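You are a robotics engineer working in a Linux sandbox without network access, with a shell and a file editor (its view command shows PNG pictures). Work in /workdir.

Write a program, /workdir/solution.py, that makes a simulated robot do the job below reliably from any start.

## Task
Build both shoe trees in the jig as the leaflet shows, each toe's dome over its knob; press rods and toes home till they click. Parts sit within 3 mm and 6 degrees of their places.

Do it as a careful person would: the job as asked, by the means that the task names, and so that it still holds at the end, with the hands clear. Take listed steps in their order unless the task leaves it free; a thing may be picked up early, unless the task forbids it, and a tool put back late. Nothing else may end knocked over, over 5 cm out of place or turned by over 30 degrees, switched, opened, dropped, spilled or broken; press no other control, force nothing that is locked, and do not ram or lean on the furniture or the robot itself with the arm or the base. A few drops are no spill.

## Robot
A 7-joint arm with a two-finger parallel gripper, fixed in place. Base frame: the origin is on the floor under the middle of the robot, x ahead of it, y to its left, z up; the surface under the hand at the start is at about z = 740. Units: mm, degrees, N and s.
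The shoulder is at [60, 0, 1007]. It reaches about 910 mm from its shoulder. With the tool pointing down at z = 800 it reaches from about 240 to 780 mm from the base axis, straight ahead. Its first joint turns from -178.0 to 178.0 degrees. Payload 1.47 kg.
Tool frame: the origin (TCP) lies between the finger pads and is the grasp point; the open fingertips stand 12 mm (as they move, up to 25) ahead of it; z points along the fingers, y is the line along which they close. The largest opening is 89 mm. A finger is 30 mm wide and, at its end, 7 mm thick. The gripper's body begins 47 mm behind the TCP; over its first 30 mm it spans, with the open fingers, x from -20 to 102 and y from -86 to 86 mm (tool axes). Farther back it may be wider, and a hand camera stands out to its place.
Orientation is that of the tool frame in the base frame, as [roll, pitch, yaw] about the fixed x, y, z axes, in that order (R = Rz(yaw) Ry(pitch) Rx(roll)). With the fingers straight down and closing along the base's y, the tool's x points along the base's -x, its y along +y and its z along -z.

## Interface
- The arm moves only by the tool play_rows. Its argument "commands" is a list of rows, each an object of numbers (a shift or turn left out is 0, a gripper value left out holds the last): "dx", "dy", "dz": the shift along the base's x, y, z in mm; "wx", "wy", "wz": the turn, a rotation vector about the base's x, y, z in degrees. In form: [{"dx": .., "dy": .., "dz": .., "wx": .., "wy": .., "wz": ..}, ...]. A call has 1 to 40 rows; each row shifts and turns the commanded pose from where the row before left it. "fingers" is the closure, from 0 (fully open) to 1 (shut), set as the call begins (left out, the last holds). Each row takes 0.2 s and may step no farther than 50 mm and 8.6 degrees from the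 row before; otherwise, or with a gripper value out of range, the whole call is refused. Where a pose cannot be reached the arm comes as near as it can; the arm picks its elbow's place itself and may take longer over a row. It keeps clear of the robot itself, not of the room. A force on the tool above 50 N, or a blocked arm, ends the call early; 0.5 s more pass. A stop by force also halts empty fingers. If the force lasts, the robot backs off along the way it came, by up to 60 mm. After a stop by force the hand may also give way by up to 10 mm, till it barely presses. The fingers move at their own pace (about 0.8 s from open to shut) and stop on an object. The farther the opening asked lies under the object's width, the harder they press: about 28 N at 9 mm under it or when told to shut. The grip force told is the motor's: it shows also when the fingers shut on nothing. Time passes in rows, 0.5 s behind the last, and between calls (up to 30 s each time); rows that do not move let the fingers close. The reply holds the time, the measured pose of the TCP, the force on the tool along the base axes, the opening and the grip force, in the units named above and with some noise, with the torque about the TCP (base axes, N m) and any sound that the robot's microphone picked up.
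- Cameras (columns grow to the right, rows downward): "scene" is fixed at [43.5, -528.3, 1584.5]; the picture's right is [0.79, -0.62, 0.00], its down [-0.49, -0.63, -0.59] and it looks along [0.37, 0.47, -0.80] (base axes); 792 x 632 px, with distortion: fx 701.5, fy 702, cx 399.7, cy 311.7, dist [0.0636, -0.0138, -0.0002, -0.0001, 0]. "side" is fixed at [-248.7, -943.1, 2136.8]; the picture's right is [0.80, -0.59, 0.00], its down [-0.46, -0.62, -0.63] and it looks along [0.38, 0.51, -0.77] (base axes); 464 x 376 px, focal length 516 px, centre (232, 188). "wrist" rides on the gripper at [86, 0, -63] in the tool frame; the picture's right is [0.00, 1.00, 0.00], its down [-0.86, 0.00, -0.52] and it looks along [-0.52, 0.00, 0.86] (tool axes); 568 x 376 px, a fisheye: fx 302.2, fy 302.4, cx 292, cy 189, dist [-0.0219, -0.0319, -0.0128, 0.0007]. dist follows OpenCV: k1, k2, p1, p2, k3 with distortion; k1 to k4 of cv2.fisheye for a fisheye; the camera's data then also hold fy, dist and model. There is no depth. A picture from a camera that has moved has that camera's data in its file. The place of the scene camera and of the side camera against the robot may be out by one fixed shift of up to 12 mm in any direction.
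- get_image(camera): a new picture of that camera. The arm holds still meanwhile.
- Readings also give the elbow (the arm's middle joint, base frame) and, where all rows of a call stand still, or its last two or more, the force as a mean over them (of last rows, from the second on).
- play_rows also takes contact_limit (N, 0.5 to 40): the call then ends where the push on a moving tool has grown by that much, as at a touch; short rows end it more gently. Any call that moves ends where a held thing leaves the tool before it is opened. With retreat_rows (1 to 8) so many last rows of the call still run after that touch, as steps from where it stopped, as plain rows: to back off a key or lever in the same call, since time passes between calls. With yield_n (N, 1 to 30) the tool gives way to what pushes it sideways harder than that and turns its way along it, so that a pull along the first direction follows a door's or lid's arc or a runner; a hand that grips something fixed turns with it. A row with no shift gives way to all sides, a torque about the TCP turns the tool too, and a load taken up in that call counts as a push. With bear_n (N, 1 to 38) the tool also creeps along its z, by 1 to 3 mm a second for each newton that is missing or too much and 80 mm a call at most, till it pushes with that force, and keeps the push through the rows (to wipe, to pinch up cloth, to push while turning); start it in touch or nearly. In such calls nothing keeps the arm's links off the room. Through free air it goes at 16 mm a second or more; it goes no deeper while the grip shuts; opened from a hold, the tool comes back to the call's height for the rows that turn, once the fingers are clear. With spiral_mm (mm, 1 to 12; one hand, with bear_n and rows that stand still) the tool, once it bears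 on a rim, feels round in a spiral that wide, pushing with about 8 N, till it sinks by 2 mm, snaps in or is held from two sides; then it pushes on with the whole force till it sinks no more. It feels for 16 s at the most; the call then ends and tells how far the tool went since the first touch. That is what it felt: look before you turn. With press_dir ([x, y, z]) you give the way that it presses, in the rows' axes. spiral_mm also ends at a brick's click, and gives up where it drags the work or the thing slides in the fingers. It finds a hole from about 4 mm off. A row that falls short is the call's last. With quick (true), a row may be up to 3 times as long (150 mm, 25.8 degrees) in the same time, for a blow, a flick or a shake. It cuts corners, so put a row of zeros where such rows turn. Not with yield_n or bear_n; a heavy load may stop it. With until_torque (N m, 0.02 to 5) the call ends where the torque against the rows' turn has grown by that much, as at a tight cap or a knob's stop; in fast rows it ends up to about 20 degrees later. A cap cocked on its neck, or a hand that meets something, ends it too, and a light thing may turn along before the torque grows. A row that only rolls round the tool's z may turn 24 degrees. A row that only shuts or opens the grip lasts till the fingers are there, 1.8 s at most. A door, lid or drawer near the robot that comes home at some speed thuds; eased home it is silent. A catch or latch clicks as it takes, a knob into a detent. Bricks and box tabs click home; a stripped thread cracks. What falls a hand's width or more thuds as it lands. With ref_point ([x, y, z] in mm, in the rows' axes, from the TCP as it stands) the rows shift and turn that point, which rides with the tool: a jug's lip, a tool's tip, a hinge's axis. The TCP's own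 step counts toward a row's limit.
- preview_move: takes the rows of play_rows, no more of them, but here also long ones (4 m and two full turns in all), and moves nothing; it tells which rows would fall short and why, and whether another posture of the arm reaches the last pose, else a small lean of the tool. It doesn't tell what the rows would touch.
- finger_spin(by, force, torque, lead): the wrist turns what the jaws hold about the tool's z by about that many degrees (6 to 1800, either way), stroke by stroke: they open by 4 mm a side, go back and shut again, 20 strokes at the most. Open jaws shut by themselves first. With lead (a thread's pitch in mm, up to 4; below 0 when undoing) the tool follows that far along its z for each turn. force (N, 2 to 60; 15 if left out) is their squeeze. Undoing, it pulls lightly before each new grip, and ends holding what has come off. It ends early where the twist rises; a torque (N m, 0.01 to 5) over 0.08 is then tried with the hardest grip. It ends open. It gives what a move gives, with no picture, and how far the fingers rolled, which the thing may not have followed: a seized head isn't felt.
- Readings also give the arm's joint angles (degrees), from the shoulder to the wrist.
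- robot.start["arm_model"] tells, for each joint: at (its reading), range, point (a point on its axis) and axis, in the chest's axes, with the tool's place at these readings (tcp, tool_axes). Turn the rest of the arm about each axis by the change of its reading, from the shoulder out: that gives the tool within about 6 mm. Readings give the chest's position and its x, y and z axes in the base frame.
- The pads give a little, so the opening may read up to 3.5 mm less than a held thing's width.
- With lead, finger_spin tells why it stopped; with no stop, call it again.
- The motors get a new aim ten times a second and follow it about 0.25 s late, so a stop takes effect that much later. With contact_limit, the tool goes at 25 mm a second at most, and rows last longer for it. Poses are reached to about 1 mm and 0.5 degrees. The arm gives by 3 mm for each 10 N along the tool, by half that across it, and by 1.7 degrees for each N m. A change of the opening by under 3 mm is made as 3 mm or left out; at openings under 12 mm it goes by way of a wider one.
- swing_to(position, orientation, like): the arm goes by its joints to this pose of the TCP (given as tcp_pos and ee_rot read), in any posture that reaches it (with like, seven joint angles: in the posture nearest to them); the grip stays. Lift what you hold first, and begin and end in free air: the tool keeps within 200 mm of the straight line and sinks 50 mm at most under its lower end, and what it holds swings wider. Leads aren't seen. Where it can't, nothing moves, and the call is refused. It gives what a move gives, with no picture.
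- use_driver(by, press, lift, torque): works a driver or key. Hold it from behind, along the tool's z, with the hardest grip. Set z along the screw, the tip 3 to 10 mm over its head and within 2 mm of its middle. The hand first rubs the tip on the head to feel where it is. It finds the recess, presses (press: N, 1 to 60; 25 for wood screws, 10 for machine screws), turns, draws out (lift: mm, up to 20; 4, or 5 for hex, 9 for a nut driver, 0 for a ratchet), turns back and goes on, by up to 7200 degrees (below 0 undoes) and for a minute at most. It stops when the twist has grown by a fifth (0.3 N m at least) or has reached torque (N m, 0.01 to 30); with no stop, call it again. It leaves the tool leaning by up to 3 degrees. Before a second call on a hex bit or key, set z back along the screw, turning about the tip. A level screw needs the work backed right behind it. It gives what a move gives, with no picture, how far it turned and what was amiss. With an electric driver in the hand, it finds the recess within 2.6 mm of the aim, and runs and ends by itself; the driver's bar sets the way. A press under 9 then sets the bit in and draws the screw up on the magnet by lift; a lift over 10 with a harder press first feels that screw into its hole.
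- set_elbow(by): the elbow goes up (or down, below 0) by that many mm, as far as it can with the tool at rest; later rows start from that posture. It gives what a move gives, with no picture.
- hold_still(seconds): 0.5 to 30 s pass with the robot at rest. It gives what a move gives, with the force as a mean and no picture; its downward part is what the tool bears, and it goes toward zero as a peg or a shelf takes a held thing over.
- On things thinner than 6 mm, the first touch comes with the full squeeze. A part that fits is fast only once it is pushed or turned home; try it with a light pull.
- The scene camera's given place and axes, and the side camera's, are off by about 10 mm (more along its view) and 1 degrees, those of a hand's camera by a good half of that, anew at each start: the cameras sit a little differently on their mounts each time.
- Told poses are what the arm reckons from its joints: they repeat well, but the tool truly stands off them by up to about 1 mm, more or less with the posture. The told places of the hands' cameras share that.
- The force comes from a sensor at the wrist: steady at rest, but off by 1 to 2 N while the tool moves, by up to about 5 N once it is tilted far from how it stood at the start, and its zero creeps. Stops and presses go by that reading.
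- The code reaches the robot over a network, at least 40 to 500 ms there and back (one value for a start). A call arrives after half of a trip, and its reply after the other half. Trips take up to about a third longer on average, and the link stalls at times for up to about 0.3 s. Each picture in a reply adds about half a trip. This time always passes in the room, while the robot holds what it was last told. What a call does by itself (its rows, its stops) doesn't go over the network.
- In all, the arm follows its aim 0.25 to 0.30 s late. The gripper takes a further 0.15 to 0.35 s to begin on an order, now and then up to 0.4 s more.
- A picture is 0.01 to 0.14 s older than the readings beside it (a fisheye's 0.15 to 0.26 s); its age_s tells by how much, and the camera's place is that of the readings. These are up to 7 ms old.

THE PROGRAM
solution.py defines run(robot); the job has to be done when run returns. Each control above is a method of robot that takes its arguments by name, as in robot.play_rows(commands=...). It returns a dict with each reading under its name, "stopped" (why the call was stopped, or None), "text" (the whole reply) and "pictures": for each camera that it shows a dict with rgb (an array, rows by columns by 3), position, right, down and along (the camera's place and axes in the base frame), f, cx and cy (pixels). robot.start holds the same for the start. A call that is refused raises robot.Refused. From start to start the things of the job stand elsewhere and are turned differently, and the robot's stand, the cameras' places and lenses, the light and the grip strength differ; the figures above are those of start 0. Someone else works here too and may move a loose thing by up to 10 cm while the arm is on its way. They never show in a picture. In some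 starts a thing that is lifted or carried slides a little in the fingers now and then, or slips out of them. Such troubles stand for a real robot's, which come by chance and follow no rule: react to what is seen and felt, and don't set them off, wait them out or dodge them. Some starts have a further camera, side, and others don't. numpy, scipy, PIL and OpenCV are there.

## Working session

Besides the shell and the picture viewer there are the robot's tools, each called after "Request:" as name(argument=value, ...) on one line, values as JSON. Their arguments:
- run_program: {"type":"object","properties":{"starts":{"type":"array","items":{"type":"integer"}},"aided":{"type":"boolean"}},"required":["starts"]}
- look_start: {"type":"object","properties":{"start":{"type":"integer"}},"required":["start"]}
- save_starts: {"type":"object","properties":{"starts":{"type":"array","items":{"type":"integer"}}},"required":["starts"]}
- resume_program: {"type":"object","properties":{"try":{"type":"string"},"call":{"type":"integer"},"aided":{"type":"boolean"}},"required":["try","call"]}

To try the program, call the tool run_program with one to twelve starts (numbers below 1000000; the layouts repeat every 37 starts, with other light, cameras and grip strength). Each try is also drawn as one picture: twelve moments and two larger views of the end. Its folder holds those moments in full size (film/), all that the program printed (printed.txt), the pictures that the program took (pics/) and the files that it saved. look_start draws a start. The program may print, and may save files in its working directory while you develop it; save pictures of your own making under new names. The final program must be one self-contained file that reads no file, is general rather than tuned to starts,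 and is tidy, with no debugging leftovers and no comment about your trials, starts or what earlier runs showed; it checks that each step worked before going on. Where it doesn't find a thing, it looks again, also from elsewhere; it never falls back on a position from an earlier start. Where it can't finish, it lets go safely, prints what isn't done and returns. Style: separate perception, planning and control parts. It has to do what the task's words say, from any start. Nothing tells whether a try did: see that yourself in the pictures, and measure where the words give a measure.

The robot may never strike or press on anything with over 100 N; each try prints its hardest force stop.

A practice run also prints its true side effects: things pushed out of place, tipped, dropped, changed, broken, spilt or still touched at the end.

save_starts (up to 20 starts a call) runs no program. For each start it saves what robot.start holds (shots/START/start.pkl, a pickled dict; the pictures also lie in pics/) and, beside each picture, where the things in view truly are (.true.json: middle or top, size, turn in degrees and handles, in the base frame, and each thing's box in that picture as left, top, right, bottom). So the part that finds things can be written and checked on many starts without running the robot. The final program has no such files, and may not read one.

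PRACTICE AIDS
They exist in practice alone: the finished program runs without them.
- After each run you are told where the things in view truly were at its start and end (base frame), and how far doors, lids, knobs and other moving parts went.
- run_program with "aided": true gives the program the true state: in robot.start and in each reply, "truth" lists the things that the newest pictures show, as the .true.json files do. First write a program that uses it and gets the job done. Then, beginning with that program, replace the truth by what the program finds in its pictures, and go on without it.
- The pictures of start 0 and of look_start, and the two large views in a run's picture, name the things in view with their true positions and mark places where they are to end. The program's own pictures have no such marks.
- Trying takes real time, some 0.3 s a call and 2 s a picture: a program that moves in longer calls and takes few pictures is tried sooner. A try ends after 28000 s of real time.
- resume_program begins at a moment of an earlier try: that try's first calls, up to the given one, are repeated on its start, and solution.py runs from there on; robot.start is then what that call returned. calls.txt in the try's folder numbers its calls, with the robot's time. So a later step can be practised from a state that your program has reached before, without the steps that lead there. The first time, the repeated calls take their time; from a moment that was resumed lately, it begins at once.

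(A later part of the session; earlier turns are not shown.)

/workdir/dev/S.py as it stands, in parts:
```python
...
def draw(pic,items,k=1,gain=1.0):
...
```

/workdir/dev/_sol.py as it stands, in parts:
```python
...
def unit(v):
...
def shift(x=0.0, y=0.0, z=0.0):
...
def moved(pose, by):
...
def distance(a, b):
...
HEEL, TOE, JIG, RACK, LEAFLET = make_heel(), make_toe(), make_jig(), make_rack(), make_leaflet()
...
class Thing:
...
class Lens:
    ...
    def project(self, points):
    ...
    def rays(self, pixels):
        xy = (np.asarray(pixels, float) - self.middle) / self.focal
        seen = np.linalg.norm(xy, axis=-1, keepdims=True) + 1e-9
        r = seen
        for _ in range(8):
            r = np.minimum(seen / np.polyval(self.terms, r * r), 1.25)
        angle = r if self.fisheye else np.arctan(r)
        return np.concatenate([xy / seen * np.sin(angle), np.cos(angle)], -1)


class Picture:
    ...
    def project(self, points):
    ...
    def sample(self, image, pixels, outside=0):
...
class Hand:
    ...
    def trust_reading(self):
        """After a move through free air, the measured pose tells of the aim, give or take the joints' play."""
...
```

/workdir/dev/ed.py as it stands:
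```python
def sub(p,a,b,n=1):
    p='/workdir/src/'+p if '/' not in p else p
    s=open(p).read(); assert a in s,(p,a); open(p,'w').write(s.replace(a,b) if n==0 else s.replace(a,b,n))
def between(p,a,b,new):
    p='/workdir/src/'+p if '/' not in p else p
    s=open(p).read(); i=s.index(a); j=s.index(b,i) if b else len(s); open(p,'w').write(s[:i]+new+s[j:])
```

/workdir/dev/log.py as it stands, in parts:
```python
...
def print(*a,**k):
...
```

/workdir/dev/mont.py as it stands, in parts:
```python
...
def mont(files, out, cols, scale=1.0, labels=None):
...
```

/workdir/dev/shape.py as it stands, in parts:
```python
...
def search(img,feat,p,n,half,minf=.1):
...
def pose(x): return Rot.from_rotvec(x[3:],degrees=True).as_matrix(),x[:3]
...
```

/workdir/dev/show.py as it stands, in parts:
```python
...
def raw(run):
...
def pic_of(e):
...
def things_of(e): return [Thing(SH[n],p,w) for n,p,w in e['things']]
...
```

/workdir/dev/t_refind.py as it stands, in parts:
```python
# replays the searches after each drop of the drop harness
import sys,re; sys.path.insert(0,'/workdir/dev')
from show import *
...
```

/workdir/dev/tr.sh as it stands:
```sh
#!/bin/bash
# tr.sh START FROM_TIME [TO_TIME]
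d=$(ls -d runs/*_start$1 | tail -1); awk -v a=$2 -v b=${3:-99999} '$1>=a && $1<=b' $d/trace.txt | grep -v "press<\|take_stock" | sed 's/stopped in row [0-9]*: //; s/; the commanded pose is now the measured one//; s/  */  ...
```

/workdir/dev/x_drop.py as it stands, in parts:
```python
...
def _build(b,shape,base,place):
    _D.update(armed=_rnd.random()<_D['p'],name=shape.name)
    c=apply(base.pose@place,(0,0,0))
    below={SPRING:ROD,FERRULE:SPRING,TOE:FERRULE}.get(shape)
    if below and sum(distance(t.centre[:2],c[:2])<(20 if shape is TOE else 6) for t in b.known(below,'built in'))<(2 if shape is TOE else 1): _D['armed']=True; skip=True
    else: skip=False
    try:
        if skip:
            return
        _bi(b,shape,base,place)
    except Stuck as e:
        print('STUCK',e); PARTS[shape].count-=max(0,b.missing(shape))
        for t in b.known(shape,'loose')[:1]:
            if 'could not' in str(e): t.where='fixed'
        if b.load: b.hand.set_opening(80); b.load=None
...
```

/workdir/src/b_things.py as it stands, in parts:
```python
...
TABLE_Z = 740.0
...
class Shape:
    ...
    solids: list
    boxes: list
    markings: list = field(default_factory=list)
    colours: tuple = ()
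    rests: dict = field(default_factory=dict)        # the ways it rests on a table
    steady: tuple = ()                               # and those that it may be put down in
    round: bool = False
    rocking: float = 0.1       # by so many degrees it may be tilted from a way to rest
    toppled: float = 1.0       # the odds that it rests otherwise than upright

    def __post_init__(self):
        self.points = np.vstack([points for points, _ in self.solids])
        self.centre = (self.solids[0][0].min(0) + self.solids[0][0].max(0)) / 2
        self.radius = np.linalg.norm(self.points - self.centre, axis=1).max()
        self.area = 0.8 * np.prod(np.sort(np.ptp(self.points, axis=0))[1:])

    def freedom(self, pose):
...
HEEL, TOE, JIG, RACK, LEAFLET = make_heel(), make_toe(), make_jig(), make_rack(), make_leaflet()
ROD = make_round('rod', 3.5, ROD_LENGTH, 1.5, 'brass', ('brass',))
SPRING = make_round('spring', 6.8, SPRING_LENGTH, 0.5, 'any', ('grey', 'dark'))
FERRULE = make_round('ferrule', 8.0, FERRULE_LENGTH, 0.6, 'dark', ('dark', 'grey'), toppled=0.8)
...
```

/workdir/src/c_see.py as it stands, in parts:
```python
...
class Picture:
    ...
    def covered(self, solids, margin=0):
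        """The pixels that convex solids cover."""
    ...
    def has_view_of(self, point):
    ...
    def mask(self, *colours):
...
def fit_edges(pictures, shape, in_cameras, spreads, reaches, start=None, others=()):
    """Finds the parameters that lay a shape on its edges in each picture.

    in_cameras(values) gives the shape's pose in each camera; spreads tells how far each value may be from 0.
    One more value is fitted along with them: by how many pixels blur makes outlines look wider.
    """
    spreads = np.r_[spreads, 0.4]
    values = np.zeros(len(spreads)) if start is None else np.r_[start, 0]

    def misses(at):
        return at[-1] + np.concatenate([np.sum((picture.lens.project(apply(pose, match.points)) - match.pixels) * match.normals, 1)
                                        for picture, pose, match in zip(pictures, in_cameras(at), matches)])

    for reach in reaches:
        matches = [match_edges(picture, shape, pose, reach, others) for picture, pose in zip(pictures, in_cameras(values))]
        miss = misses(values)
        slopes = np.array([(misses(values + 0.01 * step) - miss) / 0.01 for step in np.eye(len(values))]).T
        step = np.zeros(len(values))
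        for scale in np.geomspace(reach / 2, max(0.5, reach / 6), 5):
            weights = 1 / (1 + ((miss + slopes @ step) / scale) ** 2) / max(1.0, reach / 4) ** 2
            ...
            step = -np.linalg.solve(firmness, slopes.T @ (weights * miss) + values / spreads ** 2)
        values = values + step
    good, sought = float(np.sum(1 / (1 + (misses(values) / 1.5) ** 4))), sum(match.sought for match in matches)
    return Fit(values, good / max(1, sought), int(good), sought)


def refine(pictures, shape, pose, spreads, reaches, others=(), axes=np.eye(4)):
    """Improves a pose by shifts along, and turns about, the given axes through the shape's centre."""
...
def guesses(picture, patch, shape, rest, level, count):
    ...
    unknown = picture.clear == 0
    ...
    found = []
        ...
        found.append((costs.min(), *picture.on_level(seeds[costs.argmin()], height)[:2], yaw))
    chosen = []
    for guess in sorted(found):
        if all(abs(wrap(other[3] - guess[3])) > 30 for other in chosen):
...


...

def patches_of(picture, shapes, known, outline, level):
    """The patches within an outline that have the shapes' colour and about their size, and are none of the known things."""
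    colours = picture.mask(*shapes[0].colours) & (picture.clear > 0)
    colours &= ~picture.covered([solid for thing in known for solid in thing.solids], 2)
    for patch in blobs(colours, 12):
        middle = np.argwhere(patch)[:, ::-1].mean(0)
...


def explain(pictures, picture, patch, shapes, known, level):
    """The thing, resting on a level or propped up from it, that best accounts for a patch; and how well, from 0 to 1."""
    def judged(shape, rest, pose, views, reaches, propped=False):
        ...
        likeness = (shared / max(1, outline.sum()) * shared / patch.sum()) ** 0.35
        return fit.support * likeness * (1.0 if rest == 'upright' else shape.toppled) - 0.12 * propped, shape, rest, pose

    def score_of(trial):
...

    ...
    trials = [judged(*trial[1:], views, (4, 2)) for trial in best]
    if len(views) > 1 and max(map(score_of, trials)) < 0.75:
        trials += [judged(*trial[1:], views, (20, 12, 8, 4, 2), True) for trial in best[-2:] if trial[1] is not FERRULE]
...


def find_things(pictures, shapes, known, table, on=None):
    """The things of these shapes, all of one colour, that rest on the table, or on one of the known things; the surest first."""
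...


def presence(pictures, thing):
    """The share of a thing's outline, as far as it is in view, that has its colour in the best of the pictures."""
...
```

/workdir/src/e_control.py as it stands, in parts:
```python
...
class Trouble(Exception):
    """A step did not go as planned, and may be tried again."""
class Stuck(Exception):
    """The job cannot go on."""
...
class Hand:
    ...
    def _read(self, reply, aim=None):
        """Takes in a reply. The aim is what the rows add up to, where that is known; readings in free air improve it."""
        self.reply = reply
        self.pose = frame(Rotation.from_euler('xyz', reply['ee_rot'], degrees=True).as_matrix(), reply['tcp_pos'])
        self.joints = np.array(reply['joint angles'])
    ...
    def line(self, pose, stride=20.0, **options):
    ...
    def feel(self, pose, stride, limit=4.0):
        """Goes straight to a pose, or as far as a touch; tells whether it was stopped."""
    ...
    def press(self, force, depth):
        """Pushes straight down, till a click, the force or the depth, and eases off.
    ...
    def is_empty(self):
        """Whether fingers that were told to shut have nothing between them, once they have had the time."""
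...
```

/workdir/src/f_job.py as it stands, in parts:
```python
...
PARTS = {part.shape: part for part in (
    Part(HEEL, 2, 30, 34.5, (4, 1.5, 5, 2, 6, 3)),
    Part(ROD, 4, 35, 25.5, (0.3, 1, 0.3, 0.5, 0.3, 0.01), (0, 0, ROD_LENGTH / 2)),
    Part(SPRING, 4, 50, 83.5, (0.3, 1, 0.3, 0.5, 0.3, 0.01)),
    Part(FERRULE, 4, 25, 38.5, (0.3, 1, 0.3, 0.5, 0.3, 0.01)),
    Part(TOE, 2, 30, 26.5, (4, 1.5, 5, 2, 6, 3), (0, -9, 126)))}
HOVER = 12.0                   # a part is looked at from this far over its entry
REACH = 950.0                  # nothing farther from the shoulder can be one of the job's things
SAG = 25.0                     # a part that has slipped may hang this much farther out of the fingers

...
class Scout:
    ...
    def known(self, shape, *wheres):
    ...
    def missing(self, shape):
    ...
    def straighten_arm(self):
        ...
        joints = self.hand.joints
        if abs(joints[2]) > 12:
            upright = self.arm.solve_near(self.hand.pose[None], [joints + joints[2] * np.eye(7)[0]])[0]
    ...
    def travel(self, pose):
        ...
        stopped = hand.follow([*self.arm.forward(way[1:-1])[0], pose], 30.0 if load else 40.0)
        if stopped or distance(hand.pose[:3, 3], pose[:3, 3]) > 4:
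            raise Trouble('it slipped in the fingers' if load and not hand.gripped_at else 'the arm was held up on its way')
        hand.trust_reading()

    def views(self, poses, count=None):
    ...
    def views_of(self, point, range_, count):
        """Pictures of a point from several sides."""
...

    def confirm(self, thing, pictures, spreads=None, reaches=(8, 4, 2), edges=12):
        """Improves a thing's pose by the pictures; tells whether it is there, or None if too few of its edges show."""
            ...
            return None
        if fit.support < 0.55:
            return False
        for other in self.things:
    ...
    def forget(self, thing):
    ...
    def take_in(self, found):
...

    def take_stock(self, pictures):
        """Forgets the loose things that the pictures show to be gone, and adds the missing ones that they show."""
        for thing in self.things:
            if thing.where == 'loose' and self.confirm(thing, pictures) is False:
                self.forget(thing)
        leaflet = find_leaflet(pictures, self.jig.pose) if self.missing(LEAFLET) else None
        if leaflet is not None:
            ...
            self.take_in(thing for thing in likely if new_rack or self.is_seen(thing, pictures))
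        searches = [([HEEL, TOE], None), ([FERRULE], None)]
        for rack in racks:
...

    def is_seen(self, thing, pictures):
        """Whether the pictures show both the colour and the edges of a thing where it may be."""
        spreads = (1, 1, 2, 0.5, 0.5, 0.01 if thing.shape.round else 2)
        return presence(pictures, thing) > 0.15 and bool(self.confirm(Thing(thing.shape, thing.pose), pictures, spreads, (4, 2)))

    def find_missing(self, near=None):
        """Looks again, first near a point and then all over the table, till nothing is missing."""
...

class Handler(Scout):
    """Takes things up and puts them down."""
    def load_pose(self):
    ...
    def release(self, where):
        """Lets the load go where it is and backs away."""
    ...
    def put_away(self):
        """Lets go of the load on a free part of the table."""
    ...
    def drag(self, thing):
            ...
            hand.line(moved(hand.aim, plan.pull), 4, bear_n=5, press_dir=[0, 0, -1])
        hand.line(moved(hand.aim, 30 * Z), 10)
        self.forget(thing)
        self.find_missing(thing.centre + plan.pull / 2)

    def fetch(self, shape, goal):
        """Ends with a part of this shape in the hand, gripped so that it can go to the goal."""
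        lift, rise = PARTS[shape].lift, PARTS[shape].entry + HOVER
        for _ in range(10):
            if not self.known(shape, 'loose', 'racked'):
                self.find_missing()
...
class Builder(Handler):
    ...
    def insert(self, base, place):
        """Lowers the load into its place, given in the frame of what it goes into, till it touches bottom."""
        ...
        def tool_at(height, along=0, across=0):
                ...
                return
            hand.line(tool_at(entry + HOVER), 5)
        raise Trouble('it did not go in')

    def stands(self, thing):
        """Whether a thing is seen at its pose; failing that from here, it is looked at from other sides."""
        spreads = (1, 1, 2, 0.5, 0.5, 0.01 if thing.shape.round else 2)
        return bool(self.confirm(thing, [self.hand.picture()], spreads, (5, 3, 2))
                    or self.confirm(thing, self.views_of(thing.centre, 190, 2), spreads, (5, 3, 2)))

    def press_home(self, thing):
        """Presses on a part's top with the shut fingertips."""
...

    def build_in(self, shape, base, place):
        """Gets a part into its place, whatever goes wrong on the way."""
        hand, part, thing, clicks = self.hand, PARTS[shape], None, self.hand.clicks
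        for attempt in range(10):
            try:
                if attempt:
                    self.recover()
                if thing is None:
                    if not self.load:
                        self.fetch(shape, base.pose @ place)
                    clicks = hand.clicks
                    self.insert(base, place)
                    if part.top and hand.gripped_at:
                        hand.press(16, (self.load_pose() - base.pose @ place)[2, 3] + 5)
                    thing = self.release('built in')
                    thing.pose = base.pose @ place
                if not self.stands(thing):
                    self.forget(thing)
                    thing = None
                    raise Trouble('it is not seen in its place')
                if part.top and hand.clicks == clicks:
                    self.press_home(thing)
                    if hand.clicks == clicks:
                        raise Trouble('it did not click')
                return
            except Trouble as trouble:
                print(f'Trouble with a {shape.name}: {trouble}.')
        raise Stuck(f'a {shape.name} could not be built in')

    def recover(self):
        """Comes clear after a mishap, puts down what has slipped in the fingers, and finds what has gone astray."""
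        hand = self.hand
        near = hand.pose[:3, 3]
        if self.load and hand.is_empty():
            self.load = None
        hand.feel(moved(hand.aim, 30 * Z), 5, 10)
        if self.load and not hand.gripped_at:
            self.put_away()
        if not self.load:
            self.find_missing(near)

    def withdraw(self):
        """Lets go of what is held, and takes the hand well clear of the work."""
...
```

View /workdir/out/m1.png

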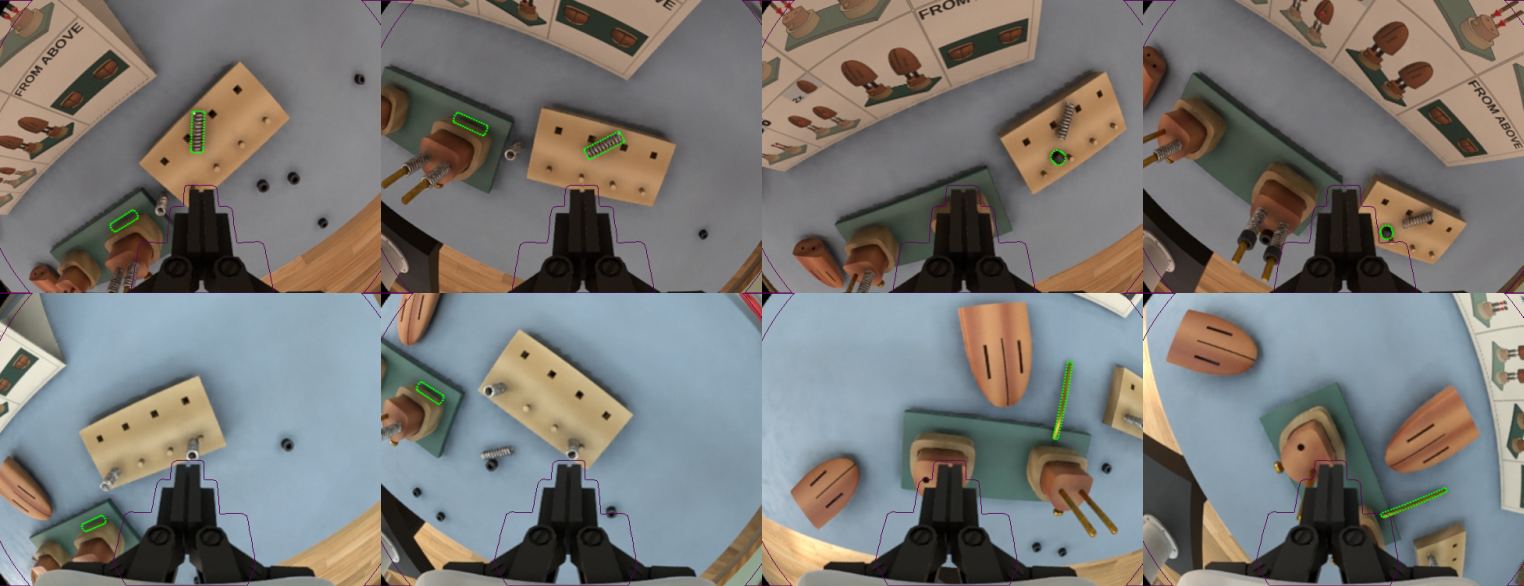

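```bash
cd /workdir && cat > /tmp/e.py <<'E'
import sys; sys.path.insert(0,'/workdir/dev')
from ed import *
sub('c_see.py','''def patches_of(picture, shapes, known, outline, level):
    """The patches within an outline that have the shapes' colour and about their size, and are none of the known things."""
    colours = picture.mask(*shapes[0].colours) & (picture.clear > 0)
    colours &= ~picture.covered([solid for thing in known for solid in thing.solids], 2)
''','''def patches_of(picture, shapes, solids, outline, level):
    """The patches within an outline that have the shapes' colour and about their size, and are none of the solids."""
    colours = picture.mask(*shapes[0].colours) & (picture.clear > 0) & ~picture.covered(solids, 2)
''')
between('c_see.py','def find_things(','    chosen = []\n    for thing, score in sorted(found','''def find_things(pictures, shapes, known, table, supports=()):
    """The things of these shapes, all of one colour, that rest on the table or on the supports; the surest first."""
    found = []
    for support in (None, *supports):
        outline, level = table, TABLE_Z
        if support:
            outline, level = cv2.convexHull(np.float32(support.solids[0][:, :2])), support.solids[0][:, 2].max()
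        solids = [solid for thing in known for solid in thing.solids[thing is support:]]
        patches = [patch for picture in pictures for patch in patches_of(picture, shapes, solids, outline, level)]
        for _, picture, patch in sorted(patches, key=lambda entry: entry[0]):
            taken = picture.covered([solid for thing, score in found if score > 0.7 for solid in thing.solids], 2)
            if np.sum(patch & ~taken) > 0.35 * patch.sum():
                found.append(explain(pictures, picture, patch & ~taken, shapes, known, level))
''')
sub('c_see.py',"""        return fit.support * likeness * (1.0 if rest == 'upright' else shape.toppled) - 0.12 * propped, shape, rest, pose
""","""        odds = 1.0 if rest == 'upright' or distance(picture.eye, pose[:3, 3]) < 260 else shape.toppled
        return fit.support * likeness * odds - 0.08 * propped, shape, rest, pose
""")
sub('c_see.py',"max(map(score_of, trials)) < 0.75","max(map(score_of, trials)) < 0.8")
sub('b_things.py',"# the odds that it rests otherwise than upright","# the odds that it is not upright, where it is too far off to tell")
sub('f_job.py','''    def take_stock(self, pictures):
        """Forgets the loose things that the pictures show to be gone, and adds the missing ones that they show."""
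        for thing in self.things:
            if thing.where == 'loose' and self.confirm(thing, pictures) is False:
                self.forget(thing)
''','''    def take_stock(self, pictures):
        """Adds the missing things that the pictures show; gives the loose parts among them."""
        before = list(self.things)
''')
between('f_job.py',"        searches = [([HEEL, TOE], None)",'    def is_seen(','''        for shapes in ([HEEL, TOE], [FERRULE]) + ([ROD], [SPRING]) * len(racks):
            if any(map(self.missing, shapes)):
                supports = [*racks, self.jig] if shapes[0].round and self.known(HEEL, 'built in') else []
                self.take_in(find_things(pictures, shapes, self.things[1:], self.table, supports))
        return [thing for thing in self.things if thing not in before and thing.where == 'loose' and thing.shape in PARTS]

''')
between('f_job.py','    def find_missing(','class Handler','''    def search(self, pictures, lenient):
        """Forgets the loose things that the pictures show to be gone, and looks closely at the missing ones that they show."""
        for thing in self.things:
            if thing.where == 'loose' and self.confirm(thing, pictures) is False:
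                self.forget(thing)
        for _ in range(3):
            for thing in self.take_stock(pictures):
                close = self.views_of(thing.centre, 170 + thing.shape.radius, 3)
                if len(close) > 1:
                    self.forget(thing)
                    if not self.take_stock(close) and lenient:
                        self.take_in([thing])
                    self.doubted.append(thing)

    def find_missing(self, near=None):
        """Looks again, first near a point and then all over the table, till nothing is missing."""
        looks = [functools.partial(self.sweep, yaw, ahead) for yaw, ahead in ((0, 60), (45, -60), (-45, 0))]
        if near is not None:
            looks.insert(0, functools.partial(self.views_of, np.r_[near[:2], TABLE_Z], 300, 2))
        for look in looks:
            if any(map(self.missing, (LEAFLET, RACK, *PARTS))):
                if look is looks[-1]:
                    self.doubted.clear()
                self.search(look(), look is looks[-1])


''')
sub('f_job.py','''                    if not self.take_stock(close) and lenient:
                        self.take_in([thing])
                    self.doubted.append(thing)
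''','''                    if not self.take_stock(close):
                        (self.things if lenient and self.missing(thing.shape) else self.doubted).append(thing)
''')
E
python3 /tmp/e.py && python3 dev/t_refind.py runs/022_start43 runs/022_start54 | grep -v "err \[.[ 0-9.-]*\] z [0-9]* tilt 90 90"; grep -n "slipped" -B12 -A12 runs/020_start45/trace.txt | sed 's/  */ /g' | cut -c1-190 | grep -v "confirm\|inspect" | head -20
```

```text
022_start43 13 heel loose err [-2.9 -2.3  6.3] z 27 tilt 69 69 0.7s
022_start43 157 spring loose err [-0.5 -0.5  0.5] z 22 tilt 0 0 1.7s
022_start43 280 ferrule loose err [-0.9  0.6 -1. ] z 6 tilt 0 90 0.4s
022_start43 328 ferrule loose err [-1.3 -1.4 -0.6] z 34 tilt 0 90 0.7s
022_start54 334 rod loose err [ 2.5 -4.6 -8.4] z 4 tilt 90 100 0.3s
022_start54 367 spring NONE
022_start54 642 ferrule loose err [ 0.1 -0.4 -1. ] z 6 tilt 0 90 0.5s
022_start54 733 toe loose err [-0.4  0.7 -0.1] z 15 tilt 103 103 0.6s
58-162 feel<insert [441.1 74.1 821.7] F [-0.1 -0.4 0.2] w 60.4 stopped in row 10: TOUCH 
59-162 inserted [-0.5 -0.6 0.4] w 60.4 tilt 0.2
61-166 approach rod [ 534.7 -303.7 799.8] cost 0.0 final True w 7 z [ 0. -0. -1.]
65-186 set_opening<grip [ 534.5 -304.1 851.5] F [-0.4 0.1 0.4] w 6.8 
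66-188 truth-est(tool) [-1.1 -0.3 -0.7] tilt 0 0.2
69-197 travel<insert [ 455.5 -102.9 948. ] F [-0.1 -0.3 0.3] w 0.0 stopped in row 36: the held thing left the tool; the commanded pose is now the measured one thud
70:197 !travel it slipped in the fingers [450.3 -89.9 945. ] [-0. -0. -1.]
71:197 ## Trouble with a rod: it slipped in the fingers.
77-209 explain rod [ 425.3 -183.3 743.5] [ 0. 1. -0.] 0.79
78-209 approach rod [ 539.4 -264. 799.6] cost 0.0 final True w 7 z [ 0. -0. -1.]
82-230 set_opening<grip [ 539.5 -263.9 851.8] F [-0.4 0.5 0.6] w 6.8 
83-232 truth-est(tool) [-0.9 0.4 0. ] tilt 0 0.2
```

```bash
cd /workdir && cat > /tmp/e.py <<'E'
import sys; sys.path.insert(0,'/workdir/dev')
from ed import *
sub('c_see.py',"        values = values + step\n","        values = np.r_[(values + step)[:-1], np.clip(values[-1] + step[-1], -1, 1)]\n")
E
cat > /tmp/m.py <<'E'
import sys,re; sys.path.insert(0,'/workdir/dev')
from show import *
H={'heel':0,'rod':29,'spring':22.5,'ferrule':51,'toe':57}; res={}
for run in sorted(glob.glob('runs/020_*')+glob.glob('runs/017_*')):
    L=raw(run)
    for e in L:
        if not e['tag'].startswith('stands'): continue
        T=things_of(e); p=pic_of(e); heels=[t for t in T if t.shape is HEEL and t.where=='built in']; last=T[-1]
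        cases=[(last,True)]
        if last.shape is ROD: cases.append((Thing(SPRING,moved(last.pose,-6.5*Z)),False))
        if last.shape is SPRING: cases.append((Thing(FERRULE,moved(last.pose,28.5*Z)),False))
        jig=[t for t in T if t.shape is JIG][0]
        if last.shape is HEEL: cases.append((Thing(ROD,last.pose@shift(14,0,29)),False))
        if last.shape is ROD:
            for h in heels:
                for x in (-14,14):
                    th=Thing(ROD,h.pose@shift(x,0,29))
                    if not any(t.shape is ROD and distance(t.centre,th.centre)<5 for t in T): cases.append((th,False))
        for th,there in cases:
            if not p.has_view_of(th.centre): continue
            pose,fit=refine([p],th.shape,th.pose,(1,1,2,.5,.5,0.01 if th.shape.round else 2),(5,3,2),[t for t in T if t is not th])
            if fit.sought>=12: res.setdefault((th.shape.name,there),[]).append((fit.support,presence([p],th),fit.values[-1]))
for k,v in sorted(res.items()):
    v=np.array(v); print(k,len(v),'support',np.percentile(v[:,0],[0,10,50,90,100]),'presence',np.percentile(v[:,1],[0,10,50,90,100]),'blur',np.percentile(v[:,2],[0,100]))
E
python3 /tmp/m.py; python3 /tmp/e.py; python3 /tmp/m.py
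```

```text
('ferrule', False) 48 support [0.   0.06 0.17 0.24 0.38] presence [0.16 0.19 0.22 0.3  0.32] blur [-0.21  0.14]
('ferrule', True) 48 support [0.75 0.91 0.98 1.   1.  ] presence [0.4  0.48 0.57 0.62 0.68] blur [-0.31  0.06]
('heel', True) 24 support [0.84 0.88 0.93 0.97 0.98] presence [0.87 0.88 0.89 0.95 0.98] blur [-0.43 -0.07]
('rod', False) 61 support [0.   0.03 0.08 0.16 0.23] presence [0.   0.   0.   0.02 0.1 ] blur [-0.28  0.13]
('rod', True) 48 support [0.79 0.9  0.98 1.   1.  ] presence [0.37 0.4  0.53 0.64 0.75] blur [-0.91 -0.03]
('spring', False) 48 support [0.   0.03 0.29 0.48 0.54] presence [0.   0.   0.02 0.1  0.16] blur [-0.69  0.19]
('spring', True) 48 support [0.54 0.67 0.81 0.92 0.94] presence [0.15 0.22 0.61 0.66 0.67] blur [-1.07 -0.02]
('toe', True) 45 support [0.9  0.92 0.94 0.95 0.96] presence [0.93 0.95 0.96 0.97 0.97] blur [-0.27  0.17]
('ferrule', False) 48 support [0.   0.06 0.17 0.24 0.38] presence [0.16 0.19 0.22 0.3  0.32] blur [-0.21  0.14]
('ferrule', True) 48 support [0.75 0.91 0.98 1.   1.  ] presence [0.4  0.48 0.57 0.62 0.68] blur [-0.31  0.06]
('heel', True) 24 support [0.84 0.88 0.93 0.97 0.98] presence [0.87 0.88 0.89 0.95 0.98] blur [-0.43 -0.07]
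('rod', False) 61 support [0.   0.03 0.08 0.16 0.23] presence [0.   0.   0.   0.02 0.1 ] blur [-0.28  0.13]
('rod', True) 48 support [0.79 0.9  0.98 1.   1.  ] presence [0.37 0.4  0.53 0.64 0.75] blur [-0.91 -0.03]
('spring', False) 48 support [0.   0.03 0.28 0.48 0.54] presence [0.   0.   0.02 0.1  0.16] blur [-0.69  0.19]
('spring', True) 48 support [0.54 0.66 0.82 0.92 0.94] presence [0.15 0.22 0.61 0.66 0.67] blur [-1.   -0.02]
('toe', True) 45 support [0.9  0.92 0.94 0.95 0.96] presence [0.93 0.95 0.96 0.97 0.97] blur [-0.27  0.17]
```

```bash
cd /workdir && cat > /tmp/m.py <<'E'
import sys,re; sys.path.insert(0,'/workdir/dev')
from show import *
res={}; ims=[]
def coil(p,th):
    side=unit(np.cross(th.pose[:3,2],th.centre-p.eye)); pts=th.centre+np.arange(-18,18,.4)[None,:,None]*th.pose[:3,2]+np.array([-5,-3,0,3,5])[:,None,None]*side
    u=p.project(pts).astype(np.float32); L=np.log(cv2.remap(p.rgb,u,None,cv2.INTER_LINEAR).mean(2)+8)
    hp=np.abs(gaussian_filter1d(L,1,axis=1)-gaussian_filter1d(L,6,axis=1)); ok=p.sample(p.clear,u)>0
    return np.median(hp[ok]) if ok.any() else np.nan
for run in sorted(glob.glob('runs/020_*')+glob.glob('runs/017_*')):
    L=raw(run)
    for e in L:
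        if not e['tag'].startswith('stands'): continue
        T=things_of(e); p=pic_of(e); last=T[-1]
        if last.shape not in (ROD,SPRING): continue
        there=last.shape is SPRING; th=last if there else Thing(SPRING,moved(last.pose,-6.5*Z))
        pose,fit=refine([p],th.shape,th.pose,(1,1,2,.5,.5,0.01),(5,3,2),[t for t in T if t is not th])
        res.setdefault(there,[]).append((fit.support,presence([p],th),coil(p,th),fit.support+presence([p],th)))
        if there and (fit.support<0.68 or presence([p],th)<0.2):
            u=p.project(th.centre).astype(int); ims.append(cv2.resize(draw(p,[])[max(0,u[1]-45):u[1]+45,u[0]-45:u[0]+45],(180,180)))
for k,v in res.items(): print(k,np.percentile(np.array(v),[0,5,50,95,100],axis=0).T.round(3).tolist())
mont(ims[:8],'/workdir/out/m1.png',8)
E
python3 /tmp/m.py
```

```text
False [[0.0, 0.011, 0.284, 0.512, 0.543], [0.0, 0.0, 0.023, 0.102, 0.165], [0.003, 0.004, 0.006, 0.013, 0.016], [0.0, 0.022, 0.346, 0.576, 0.675]]
True [[0.536, 0.622, 0.815, 0.931, 0.945], [0.149, 0.195, 0.606, 0.666, 0.672], [0.008, 0.012, 0.031, 0.054, 0.056], [0.72, 0.894, 1.365, 1.538, 1.583]]
```

View /workdir/out/m1.png

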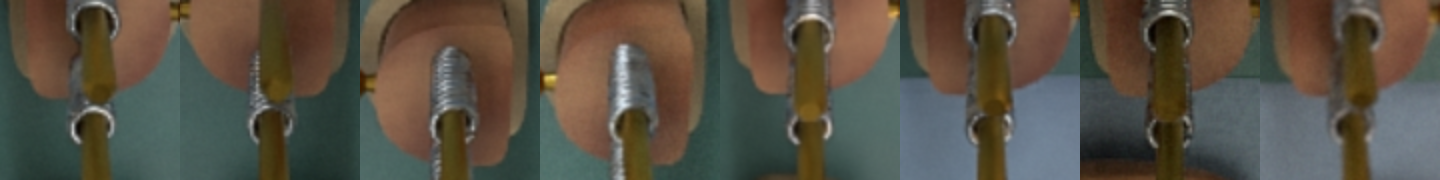

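```bash
cd /workdir && cat > /tmp/e.py <<'E'
import sys; sys.path.insert(0,'/workdir/dev')
from ed import *
sub('f_job.py','reaches=(8, 4, 2), edges=12):','reaches=(8, 4, 2), edges=12, support=0.55):')
sub('f_job.py','        if fit.support < 0.55:\n            return False','        if fit.support < support:\n            return False')
sub('f_job.py',"bool(self.confirm(Thing(thing.shape, thing.pose), pictures, spreads, (4, 2)))","bool(self.confirm(thing, pictures, spreads, (5, 3, 2), support=0.62))")
between('f_job.py','    def stands(','    def press_home(','''    def stands(self, thing):
        """Whether a thing is seen at its pose; failing that from here, it is looked at from other sides."""
        return (self.is_seen(thing, [self.hand.picture()])
                or any(self.is_seen(thing, [picture]) for picture in self.views_of(thing.centre, 190, 3)))

''')
between('f_job.py','    def build_in(','    def withdraw(','''    def build_in(self, shape, base, place):
        """Gets a part into its place, whatever goes wrong on the way."""
        hand, part = self.hand, PARTS[shape]
        thing, clicks, troubled, deadline = None, hand.clicks, False, hand.time + PATIENCE
        for _ in range(12):
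            if hand.time > deadline:
                break
            try:
                if troubled:
                    thing = self.recover(shape, base.pose @ place) or thing
                if thing is None:
                    if not self.load:
                        self.fetch(shape, base.pose @ place)
                    clicks = hand.clicks
                    self.insert(base, place)
                    if part.top and hand.gripped_at:
                        hand.press(16, (self.load_pose() - base.pose @ place)[2, 3] + 5)
                    thing = self.release('built in')
                    thing.pose = base.pose @ place
                if not self.stands(thing):
                    self.forget(thing)
                    thing = None
                    raise Trouble('it is not seen in its place')
                if part.top and hand.clicks == clicks:
                    self.press_home(thing)
                    if hand.clicks == clicks:
                        raise Trouble('it did not click')
                return
            except Trouble as trouble:
                print(f'Trouble with a {shape.name}: {trouble}.')
                troubled = True
        raise Stuck(f'a {shape.name} could not be built in')

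    def recover(self, shape, goal):
        """Comes clear after a mishap, puts down what has slipped in the fingers, and finds what has gone astray.

        Gives the part, if it has dropped into its own place.
        """
        hand = self.hand
        near = hand.pose[:3, 3]
        if self.load and hand.is_empty():
            self.load = None
        hand.feel(moved(hand.aim, 30 * Z), 5, 10)
        if self.load and not hand.gripped_at:
            self.put_away()
        if self.missing(shape) and not self.load and distance(near[:2], goal[:2, 3]) < 130:
            thing = Thing(shape, goal, 'built in')
            self.things.append(thing)
            if self.stands(thing):
                return thing
            self.forget(thing)
        if not self.load:
            self.find_missing(near)
        return None

''')
sub('f_job.py',"""            hand.line(tool_at(entry + HOVER), 5)
        raise Trouble('it did not go in')""","""            hand.line(tool_at(entry + HOVER), 5)
        hand.gripped_at = None
        raise Trouble('it did not go in')""")
sub('f_job.py',"SAG = 25.0 ","PATIENCE = 900.0               # seconds for one part\nSAG = 25.0 ")
sub('e_control.py',"        self.reply = reply\n","        self.reply, self.time = reply, reply['t']\n")
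sub('f_job.py',"        for _ in range(10):\n            if not self.known(shape, 'loose', 'racked'):","        for _ in range(8):\n            if not self.known(shape, 'loose', 'racked'):")
sub('f_job.py',"        if abs(joints[2]) > 12:","        if abs(joints[2]) > 12 or joints[0] > self.arm.high[0]:")
sub('/workdir/dev/x_drop.py',"        if skip:\n","        if skip or b.hand.time>2000:\n")
E
python3 /tmp/e.py; grep -n "held up" runs/022_start53/trace.txt | sed -n '1,3p' | cut -c1-150;  grep -c "held up" runs/0[12][0-9]_*/trace.txt | grep -v ":0"; t=$(grep -m1 "held up" runs/022_start53/trace.txt | cut -d' ' -f1); W=170 dev/tr.sh 53 $((t-12)) $((t+6))
```

```text
runs/017_start24/trace.txt:5
runs/020_start42/trace.txt:2
runs/022_start43/trace.txt:8
runs/022_start54/trace.txt:20
```

```bash
cd /workdir && grep -h "held up" runs/017_start24/trace.txt runs/022_start43/trace.txt | sed 's/  */ /g' | cut -c1-150;  t=$(grep -m1 "held up" runs/022_start43/trace.txt | cut -d' ' -f1); awk -v t=$t '$2>t-14 && $2<t+3' runs/022_start43/calls.txt
```

```text
906 !travel the arm was held up on its way [494.4 388.2 944.4] [ 0.2 0.2 -1. ]
908 !travel the arm was held up on its way [478.7 393.4 944.4] [-0.1 0.2 -1. ]
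912 !travel the arm was held up on its way [497.8 372. 944.4] [ 0.2 -0.1 -1. ]
920 !travel the arm was held up on its way [466.4 382.4 944.4] [-0.2 0.1 -1. ]
930 !travel the arm was held up on its way [485.5 361. 944.4] [ 0.1 -0.2 -1. ]
736 !travel the arm was held up on its way [420.1 61.7 944.4] [ 0.3 0. -1. ]
739 !travel the arm was held up on its way [409.5 74.4 944.4] [ 0.1 0.2 -1. ]
971 !travel the arm was held up on its way [406.2 64.3 944.4] [ 0.2 0.1 -1. ]
1127 !travel the arm was held up on its way [404.1 64.7 944.4] [ 0.2 0.1 -1. ]
1130 !travel the arm was held up on its way [393.3 77.2 944.4] [ 0.1 0.2 -1. ]
1135 !travel the arm was held up on its way [398.6 49.1 944.4] [ 0.2 -0.2 -1. ]
1218 !travel the arm was held up on its way [401.6 64.9 944.4] [ 0.2 0.1 -1. ]
1257 !travel the arm was held up on its way [401.3 65.2 944.4] [ 0.2 0.1 -1. ]
355 723.8 s play_rows
356 728.3 s play_rows
357 732.0 s play_rows
358 733.9 s play_rows
359 735.9 s play_rows
360 738.8 s play_rows
```

```bash
cd /workdir && cat > /tmp/e.py <<'E'
import sys; sys.path.insert(0,'/workdir/dev')
from ed import *
sub('f_job.py',"""        if stopped or distance(hand.pose[:3, 3], pose[:3, 3]) > 4:
            raise Trouble('it slipped in the fingers' if load and not hand.gripped_at else 'the arm was held up on its way')
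        hand.trust_reading()
""","""        if not stopped and 2 < distance(hand.pose[:3, 3], pose[:3, 3]) < 15:
            hand.trust_reading()
            stopped = hand.feel(pose, 5)
        hand.trust_reading()
        if stopped or distance(hand.pose[:3, 3], pose[:3, 3]) > 4:
            raise Trouble('it slipped in the fingers' if load and not hand.gripped_at else 'the arm was held up on its way')
""")
sub('f_job.py',"""        hand.line(moved(hand.aim, 30 * Z), 10)
        self.forget(thing)
""","""        hand.line(moved(hand.aim, 30 * Z), 10)
        hand.trust_reading()
        self.forget(thing)
""")
E
python3 /tmp/e.py; sed -i 's/_D\[.p.\]=0.75/_D["p"]=0.6/' dev/x_drop.py; cat dev/log.py dev/x_drop.py > /tmp/extra.py; python3 dev/build.py /tmp/extra.py; python3 -c "import solution"; rm -f trace.txt; time python3 dev/t_rod.py spring 53 46
```

```text
53 jig [495.11 353.91] rack [-269.47  -72.79   13.28] leaflet [ -92.12 -264.93   -0.26]
  none 7 final 16 cost 5.5 (-379,-110 d840 r17) (-258,-4 d695 r15) (-51,-70 d688 r2) (-323,-152 d847 r26) (-434,-236 d970 r30) (-345,-179 d879 r30) (-398,-149 d880 r30)
46 jig [389.27 318.4 ] rack [-271.25   -6.16   12.8 ] leaflet [ 101.22 -213.37   -0.81]
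  none 3 final 24 cost 6.5 (-146,30 d524 r1) (-252,68 d536 r3) (-165,-41 d589 r13)
real	0m39.367s
user	0m49.902s
sys	0m0.306s
```

Request:
run_program(starts=[55,56,57,58], aided=true)

```text
start 55: the program ran to its end; ended at 1173 s after 613 calls; force stops 0; side effects: none; picture: runs/023_start55/film.png
truly, at the start (base frame, mm): heel block middle [440.0, 439.0, 775.0], turned 154.0 degrees; coil spring middle [651.0, 141.0, 790.0], turned 167.0 degrees; spring ferrule middle [305.0, 238.0, 746.0], turned 92.0 degrees; coil spring middle [690.0, 132.0, 790.0], turned 167.0 degrees; spring ferrule middle [327.0, 165.0, 746.0], turned -117.0 degrees; heel block middle [152.0, 616.0, 775.0], turned -150.0 degrees; coil spring middle [729.0, 123.0, 790.0], turned 167.0 degrees; spring ferrule middle [463.0, 27.0, 746.0], turned 161.0 degrees; coil spring middle [768.0, 114.0, 790.0], turned 167.0 degrees; spring ferrule middle [620.0, -87.0, 746.0], turned -18.0 degrees; brass rod middle [662.0, 188.0, 799.0], turned 167.0 degrees; brass rod middle [701.0, 179.0, 799.0], turned 167.0 degrees; toe block middle [197.0, 427.0, 755.0], turned 67.0 degrees; brass rod middle [740.0, 170.0, 799.0], turned 167.0 degrees; brass rod middle [779.0, 161.0, 799.0], turned 167.0 degrees; toe block middle [318.0, 497.0, 755.0], turned -90.0 degrees
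truly, at the end (base frame, mm): heel block middle [507.0, 188.0, 791.0], turned -45.0 degrees; coil spring middle [524.0, 185.0, 848.0], turned 152.0 degrees; spring ferrule middle [503.0, 204.0, 877.0], turned -59.0 degrees; coil spring middle [395.0, 310.0, 848.0], turned 7.0 degrees; spring ferrule middle [416.0, 291.0, 877.0], turned -179.0 degrees; heel block middle [400.0, 294.0, 791.0], turned -45.0 degrees; coil spring middle [503.0, 205.0, 848.0], turned -29.0 degrees; spring ferrule middle [524.0, 185.0, 877.0], turned 25.0 degrees; coil spring middle [416.0, 292.0, 848.0], turned 152.0 degrees; spring ferrule middle [396.0, 310.0, 877.0], turned 36.0 degrees; brass rod middle [523.0, 185.0, 855.0], turned -15.0 degrees; brass rod middle [396.0, 311.0, 855.0], turned 46.0 degrees; toe block middle [512.0, 193.0, 946.0], turned -46.0 degrees; brass rod middle [503.0, 205.0, 855.0], turned -15.0 degrees; brass rod middle [416.0, 291.0, 855.0], turned 105.0 degrees; toe block middle [404.0, 299.0, 946.0], turned -45.0 degrees
Trouble with a heel: it slipped in the fingers.
Trouble with a rod: it slipped in the fingers.
Trouble with a spring: it slipped in the fingers.
Trouble with a ferrule: it was not between the fingers.
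Trouble with a ferrule: it slipped in the fingers.
Trouble with a ferrule: it slipped in the fingers.
Both shoe trees are built.

start 56: the program ran to its end; ended at 2050 s after 983 calls; force stops 0; side effects: none; picture: runs/023_start56/film.png
truly, at the start (base frame, mm): heel block middle [289.0, 309.0, 775.0], turned 19.0 degrees; coil spring middle [522.0, 151.0, 790.0], turned 147.0 degrees; spring ferrule middle [792.0, 300.0, 746.0], turned 81.0 degrees; coil spring middle [556.0, 129.0, 790.0], turned 147.0 degrees; spring ferrule middle [592.0, 9.0, 746.0], turned -139.0 degrees; heel block middle [183.0, 414.0, 775.0], turned 161.0 degrees; coil spring middle [589.0, 108.0, 790.0], turned 147.0 degrees; spring ferrule middle [618.0, 415.0, 746.0], turned -143.0 degrees; coil spring middle [623.0, 86.0, 790.0], turned 147.0 degrees; spring ferrule middle [737.0, 44.0, 746.0], turned 140.0 degrees; brass rod middle [548.0, 191.0, 799.0], turned 147.0 degrees; brass rod middle [582.0, 170.0, 799.0], turned 147.0 degrees; toe block middle [351.0, 591.0, 755.0], turned 138.0 degrees; brass rod middle [615.0, 148.0, 799.0], turned 147.0 degrees; brass rod middle [649.0, 127.0, 799.0], turned 147.0 degrees; toe block middle [187.0, 598.0, 755.0], turned 40.0 degrees
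truly, at the end (base frame, mm): heel block middle [471.0, 293.0, 791.0], turned -43.0 degrees; coil spring middle [380.0, 396.0, 848.0], turned 16.0 degrees; spring ferrule middle [681.0, 362.0, 747.0], turned -24.0 degrees; coil spring middle [467.0, 309.0, 848.0], turned -26.0 degrees; spring ferrule middle [488.0, 291.0, 877.0], turned 88.0 degrees; heel block middle [364.0, 400.0, 791.0], turned -46.0 degrees; coil spring middle [470.0, 655.0, 746.0], turned -67.0 degrees; spring ferrule middle [467.0, 310.0, 877.0], turned 151.0 degrees; coil spring middle [488.0, 290.0, 848.0], turned 26.0 degrees; spring ferrule middle [380.0, 396.0, 877.0], turned 67.0 degrees; brass rod middle [467.0, 310.0, 855.0], turned -162.0 degrees; brass rod middle [361.0, 416.0, 855.0], turned -97.0 degrees; toe block middle [476.0, 298.0, 946.0], turned -42.0 degrees; brass rod middle [487.0, 291.0, 855.0], turned -104.0 degrees; brass rod middle [381.0, 396.0, 855.0], turned 60.0 degrees; toe block middle [118.0, 626.0, 755.0], turned 126.0 degrees
Trouble with a heel: it slipped in the fingers.
Trouble with a rod: it slipped in the fingers.
Trouble with a rod: it slipped in the fingers.
Trouble with a spring: it slipped in the fingers.
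Trouble with a spring: it slipped in the fingers.
Trouble with a spring: it is not where it was.
Trouble with a spring: the hand cannot get at it.
Trouble with a spring: it is not where it was.
Trouble with a spring: the hand cannot get at it.
Trouble with a spring: it is not where it was.
Trouble with a spring: it is not where it was.
Trouble with a spring: the hand cannot get at it.
Trouble with a spring: the hand cannot get at it.
Trouble with a spring: the hand cannot get at it.
Trouble with a spring: the hand cannot get at it.
Trouble with a spring: it is not where it was.
STUCK a spring could not be built in
Trouble with a ferrule: it slipped in the fingers.
Trouble with a ferrule: it slipped in the fingers.
Trouble with a ferrule: it slipped in the fingers.
Trouble with a toe: it slipped in the fingers.
Both shoe trees are built.

start 57: the program ran to its end; ended at 2579 s after 1247 calls; force stops 0; side effects: none; picture: runs/023_start57/film.png
truly, at the start (base frame, mm): heel block middle [437.0, 555.0, 775.0], turned -135.0 degrees; coil spring middle [635.0, 334.0, 790.0], turned 108.0 degrees; spring ferrule middle [479.0, 108.0, 746.0], turned 4.0 degrees; coil spring middle [647.0, 295.0, 790.0], turned 108.0 degrees; spring ferrule middle [405.0, 216.0, 746.0], turned 55.0 degrees; heel block middle [56.0, 706.0, 775.0], turned 20.0 degrees; coil spring middle [659.0, 257.0, 790.0], turned 108.0 degrees; spring ferrule middle [264.0, 355.0, 746.0], turned 122.0 degrees; coil spring middle [671.0, 219.0, 790.0], turned 108.0 degrees; spring ferrule middle [508.0, 277.0, 746.0], turned -90.0 degrees; brass rod middle [680.0, 348.0, 799.0], turned 108.0 degrees; brass rod middle [692.0, 310.0, 799.0], turned 108.0 degrees; toe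 block middle [179.0, 409.0, 755.0], turned 61.0 degrees; brass rod middle [704.0, 272.0, 799.0], turned 108.0 degrees; brass rod middle [717.0, 234.0, 799.0], turned 108.0 degrees; toe block middle [264.0, 609.0, 755.0], turned 53.0 degrees
truly, at the end (base frame, mm): heel block middle [329.0, 436.0, 791.0], turned -46.0 degrees; coil spring middle [326.0, 452.0, 848.0], turned 152.0 degrees; spring ferrule middle [452.0, 326.0, 877.0], turned -130.0 degrees; coil spring middle [346.0, 433.0, 848.0], turned 159.0 degrees; spring ferrule middle [346.0, 433.0, 877.0], turned 37.0 degrees; heel block middle [435.0, 329.0, 791.0], turned -44.0 degrees; coil spring middle [452.0, 326.0, 848.0], turned 156.0 degrees; spring ferrule middle [432.0, 346.0, 877.0], turned 122.0 degrees; coil spring middle [431.0, 346.0, 848.0], turned -29.0 degrees; spring ferrule middle [402.0, 379.0, 762.0], turned -63.0 degrees; brass rod middle [326.0, 452.0, 855.0], turned 152.0 degrees; brass rod middle [452.0, 326.0, 855.0], turned 74.0 degrees; toe block middle [179.0, 409.0, 755.0], turned 61.0 degrees; brass rod middle [432.0, 345.0, 855.0], turned -13.0 degrees; brass rod middle [345.0, 432.0, 855.0], turned 58.0 degrees; toe block middle [264.0, 609.0, 755.0], turned 53.0 degrees
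Trouble with a heel: it slipped in the fingers.
Trouble with a heel: no fit grip was reached.
Trouble with a heel: it slipped in the fingers.
Trouble with a rod: it slipped in the fingers.
Trouble with a rod: it slipped in the fingers.
Trouble with a ferrule: it slipped in the fingers.
Trouble with a ferrule: it slipped in the fingers.
Trouble with a ferrule: the hand cannot get at it.
Trouble with a ferrule: the hand cannot get at it.
Trouble with a ferrule: the hand cannot get at it.
Trouble with a ferrule: the hand cannot get at it.
Trouble with a ferrule: the hand cannot get at it.
Trouble with a ferrule: the hand cannot get at it.
Trouble with a ferrule: the hand cannot get at it.
Trouble with a ferrule: the hand cannot get at it.
Trouble with a ferrule: the hand cannot get at it.
Trouble with a ferrule: the hand cannot get at it.
STUCK a ferrule could not be built in
Both shoe trees are built.

start 58: the program ran to its end; ended at 1762 s after 895 calls; force stops 1, the hardest at 50 N; side effects: none; picture: runs/023_start58/film.png
truly, at the start (base frame, mm): heel block middle [203.0, 394.0, 775.0], turned 10.0 degrees; coil spring middle [668.0, 279.0, 790.0], turned 111.0 degrees; spring ferrule middle [418.0, 222.0, 746.0], turned 77.0 degrees; coil spring middle [683.0, 242.0, 790.0], turned 111.0 degrees; spring ferrule middle [505.0, 188.0, 746.0], turned 73.0 degrees; heel block middle [269.0, 609.0, 775.0], turned 62.0 degrees; coil spring middle [697.0, 204.0, 790.0], turned 111.0 degrees; spring ferrule middle [300.0, 332.0, 746.0], turned 20.0 degrees; coil spring middle [712.0, 167.0, 790.0], turned 111.0 degrees; spring ferrule middle [576.0, 12.0, 746.0], turned 157.0 degrees; brass rod middle [713.0, 296.0, 799.0], turned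 111.0 degrees; brass rod middle [727.0, 259.0, 799.0], turned 111.0 degrees; toe block middle [122.0, 533.0, 755.0], turned 38.0 degrees; brass rod middle [742.0, 222.0, 799.0], turned 111.0 degrees; brass rod middle [756.0, 185.0, 799.0], turned 111.0 degrees; toe block middle [479.0, 523.0, 755.0], turned 94.0 degrees
truly, at the end (base frame, mm): heel block middle [471.0, 294.0, 791.0], turned -46.0 degrees; coil spring middle [381.0, 398.0, 848.0], turned 155.0 degrees; spring ferrule middle [382.0, 397.0, 877.0], turned 107.0 degrees; coil spring middle [361.0, 417.0, 848.0], turned -68.0 degrees; spring ferrule middle [468.0, 311.0, 877.0], turned 117.0 degrees; heel block middle [365.0, 400.0, 791.0], turned -44.0 degrees; coil spring middle [469.0, 310.0, 848.0], turned -17.0 degrees; spring ferrule middle [361.0, 417.0, 877.0], turned -112.0 degrees; coil spring middle [488.0, 291.0, 848.0], turned 155.0 degrees; brass rod middle [381.0, 397.0, 855.0], turned -150.0 degrees; brass rod middle [468.0, 311.0, 855.0], turned -178.0 degrees; toe block middle [476.0, 299.0, 946.0], turned -46.0 degrees; brass rod middle [361.0, 416.0, 855.0], turned -89.0 degrees; brass rod middle [488.0, 291.0, 855.0], turned 135.0 degrees; toe block middle [370.0, 405.0, 946.0], turned -44.0 degrees; shoe tree jig middle [424.0, 354.0, 765.0], turned -45.0 degrees
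Trouble with a rod: it slipped in the fingers.
Trouble with a rod: it was not between the fingers.
Trouble with a spring: it slipped in the fingers.
Trouble with a spring: it slipped in the fingers.
Trouble with a ferrule: it slipped in the fingers.
Trouble with a ferrule: it slipped in the fingers.
Trouble with a ferrule: it was not between the fingers.
Trouble with a ferrule: it was not between the fingers.
Trouble with a ferrule: it was not between the fingers.
Trouble with a ferrule: no fit grip was reached.
Both shoe trees are built.
```

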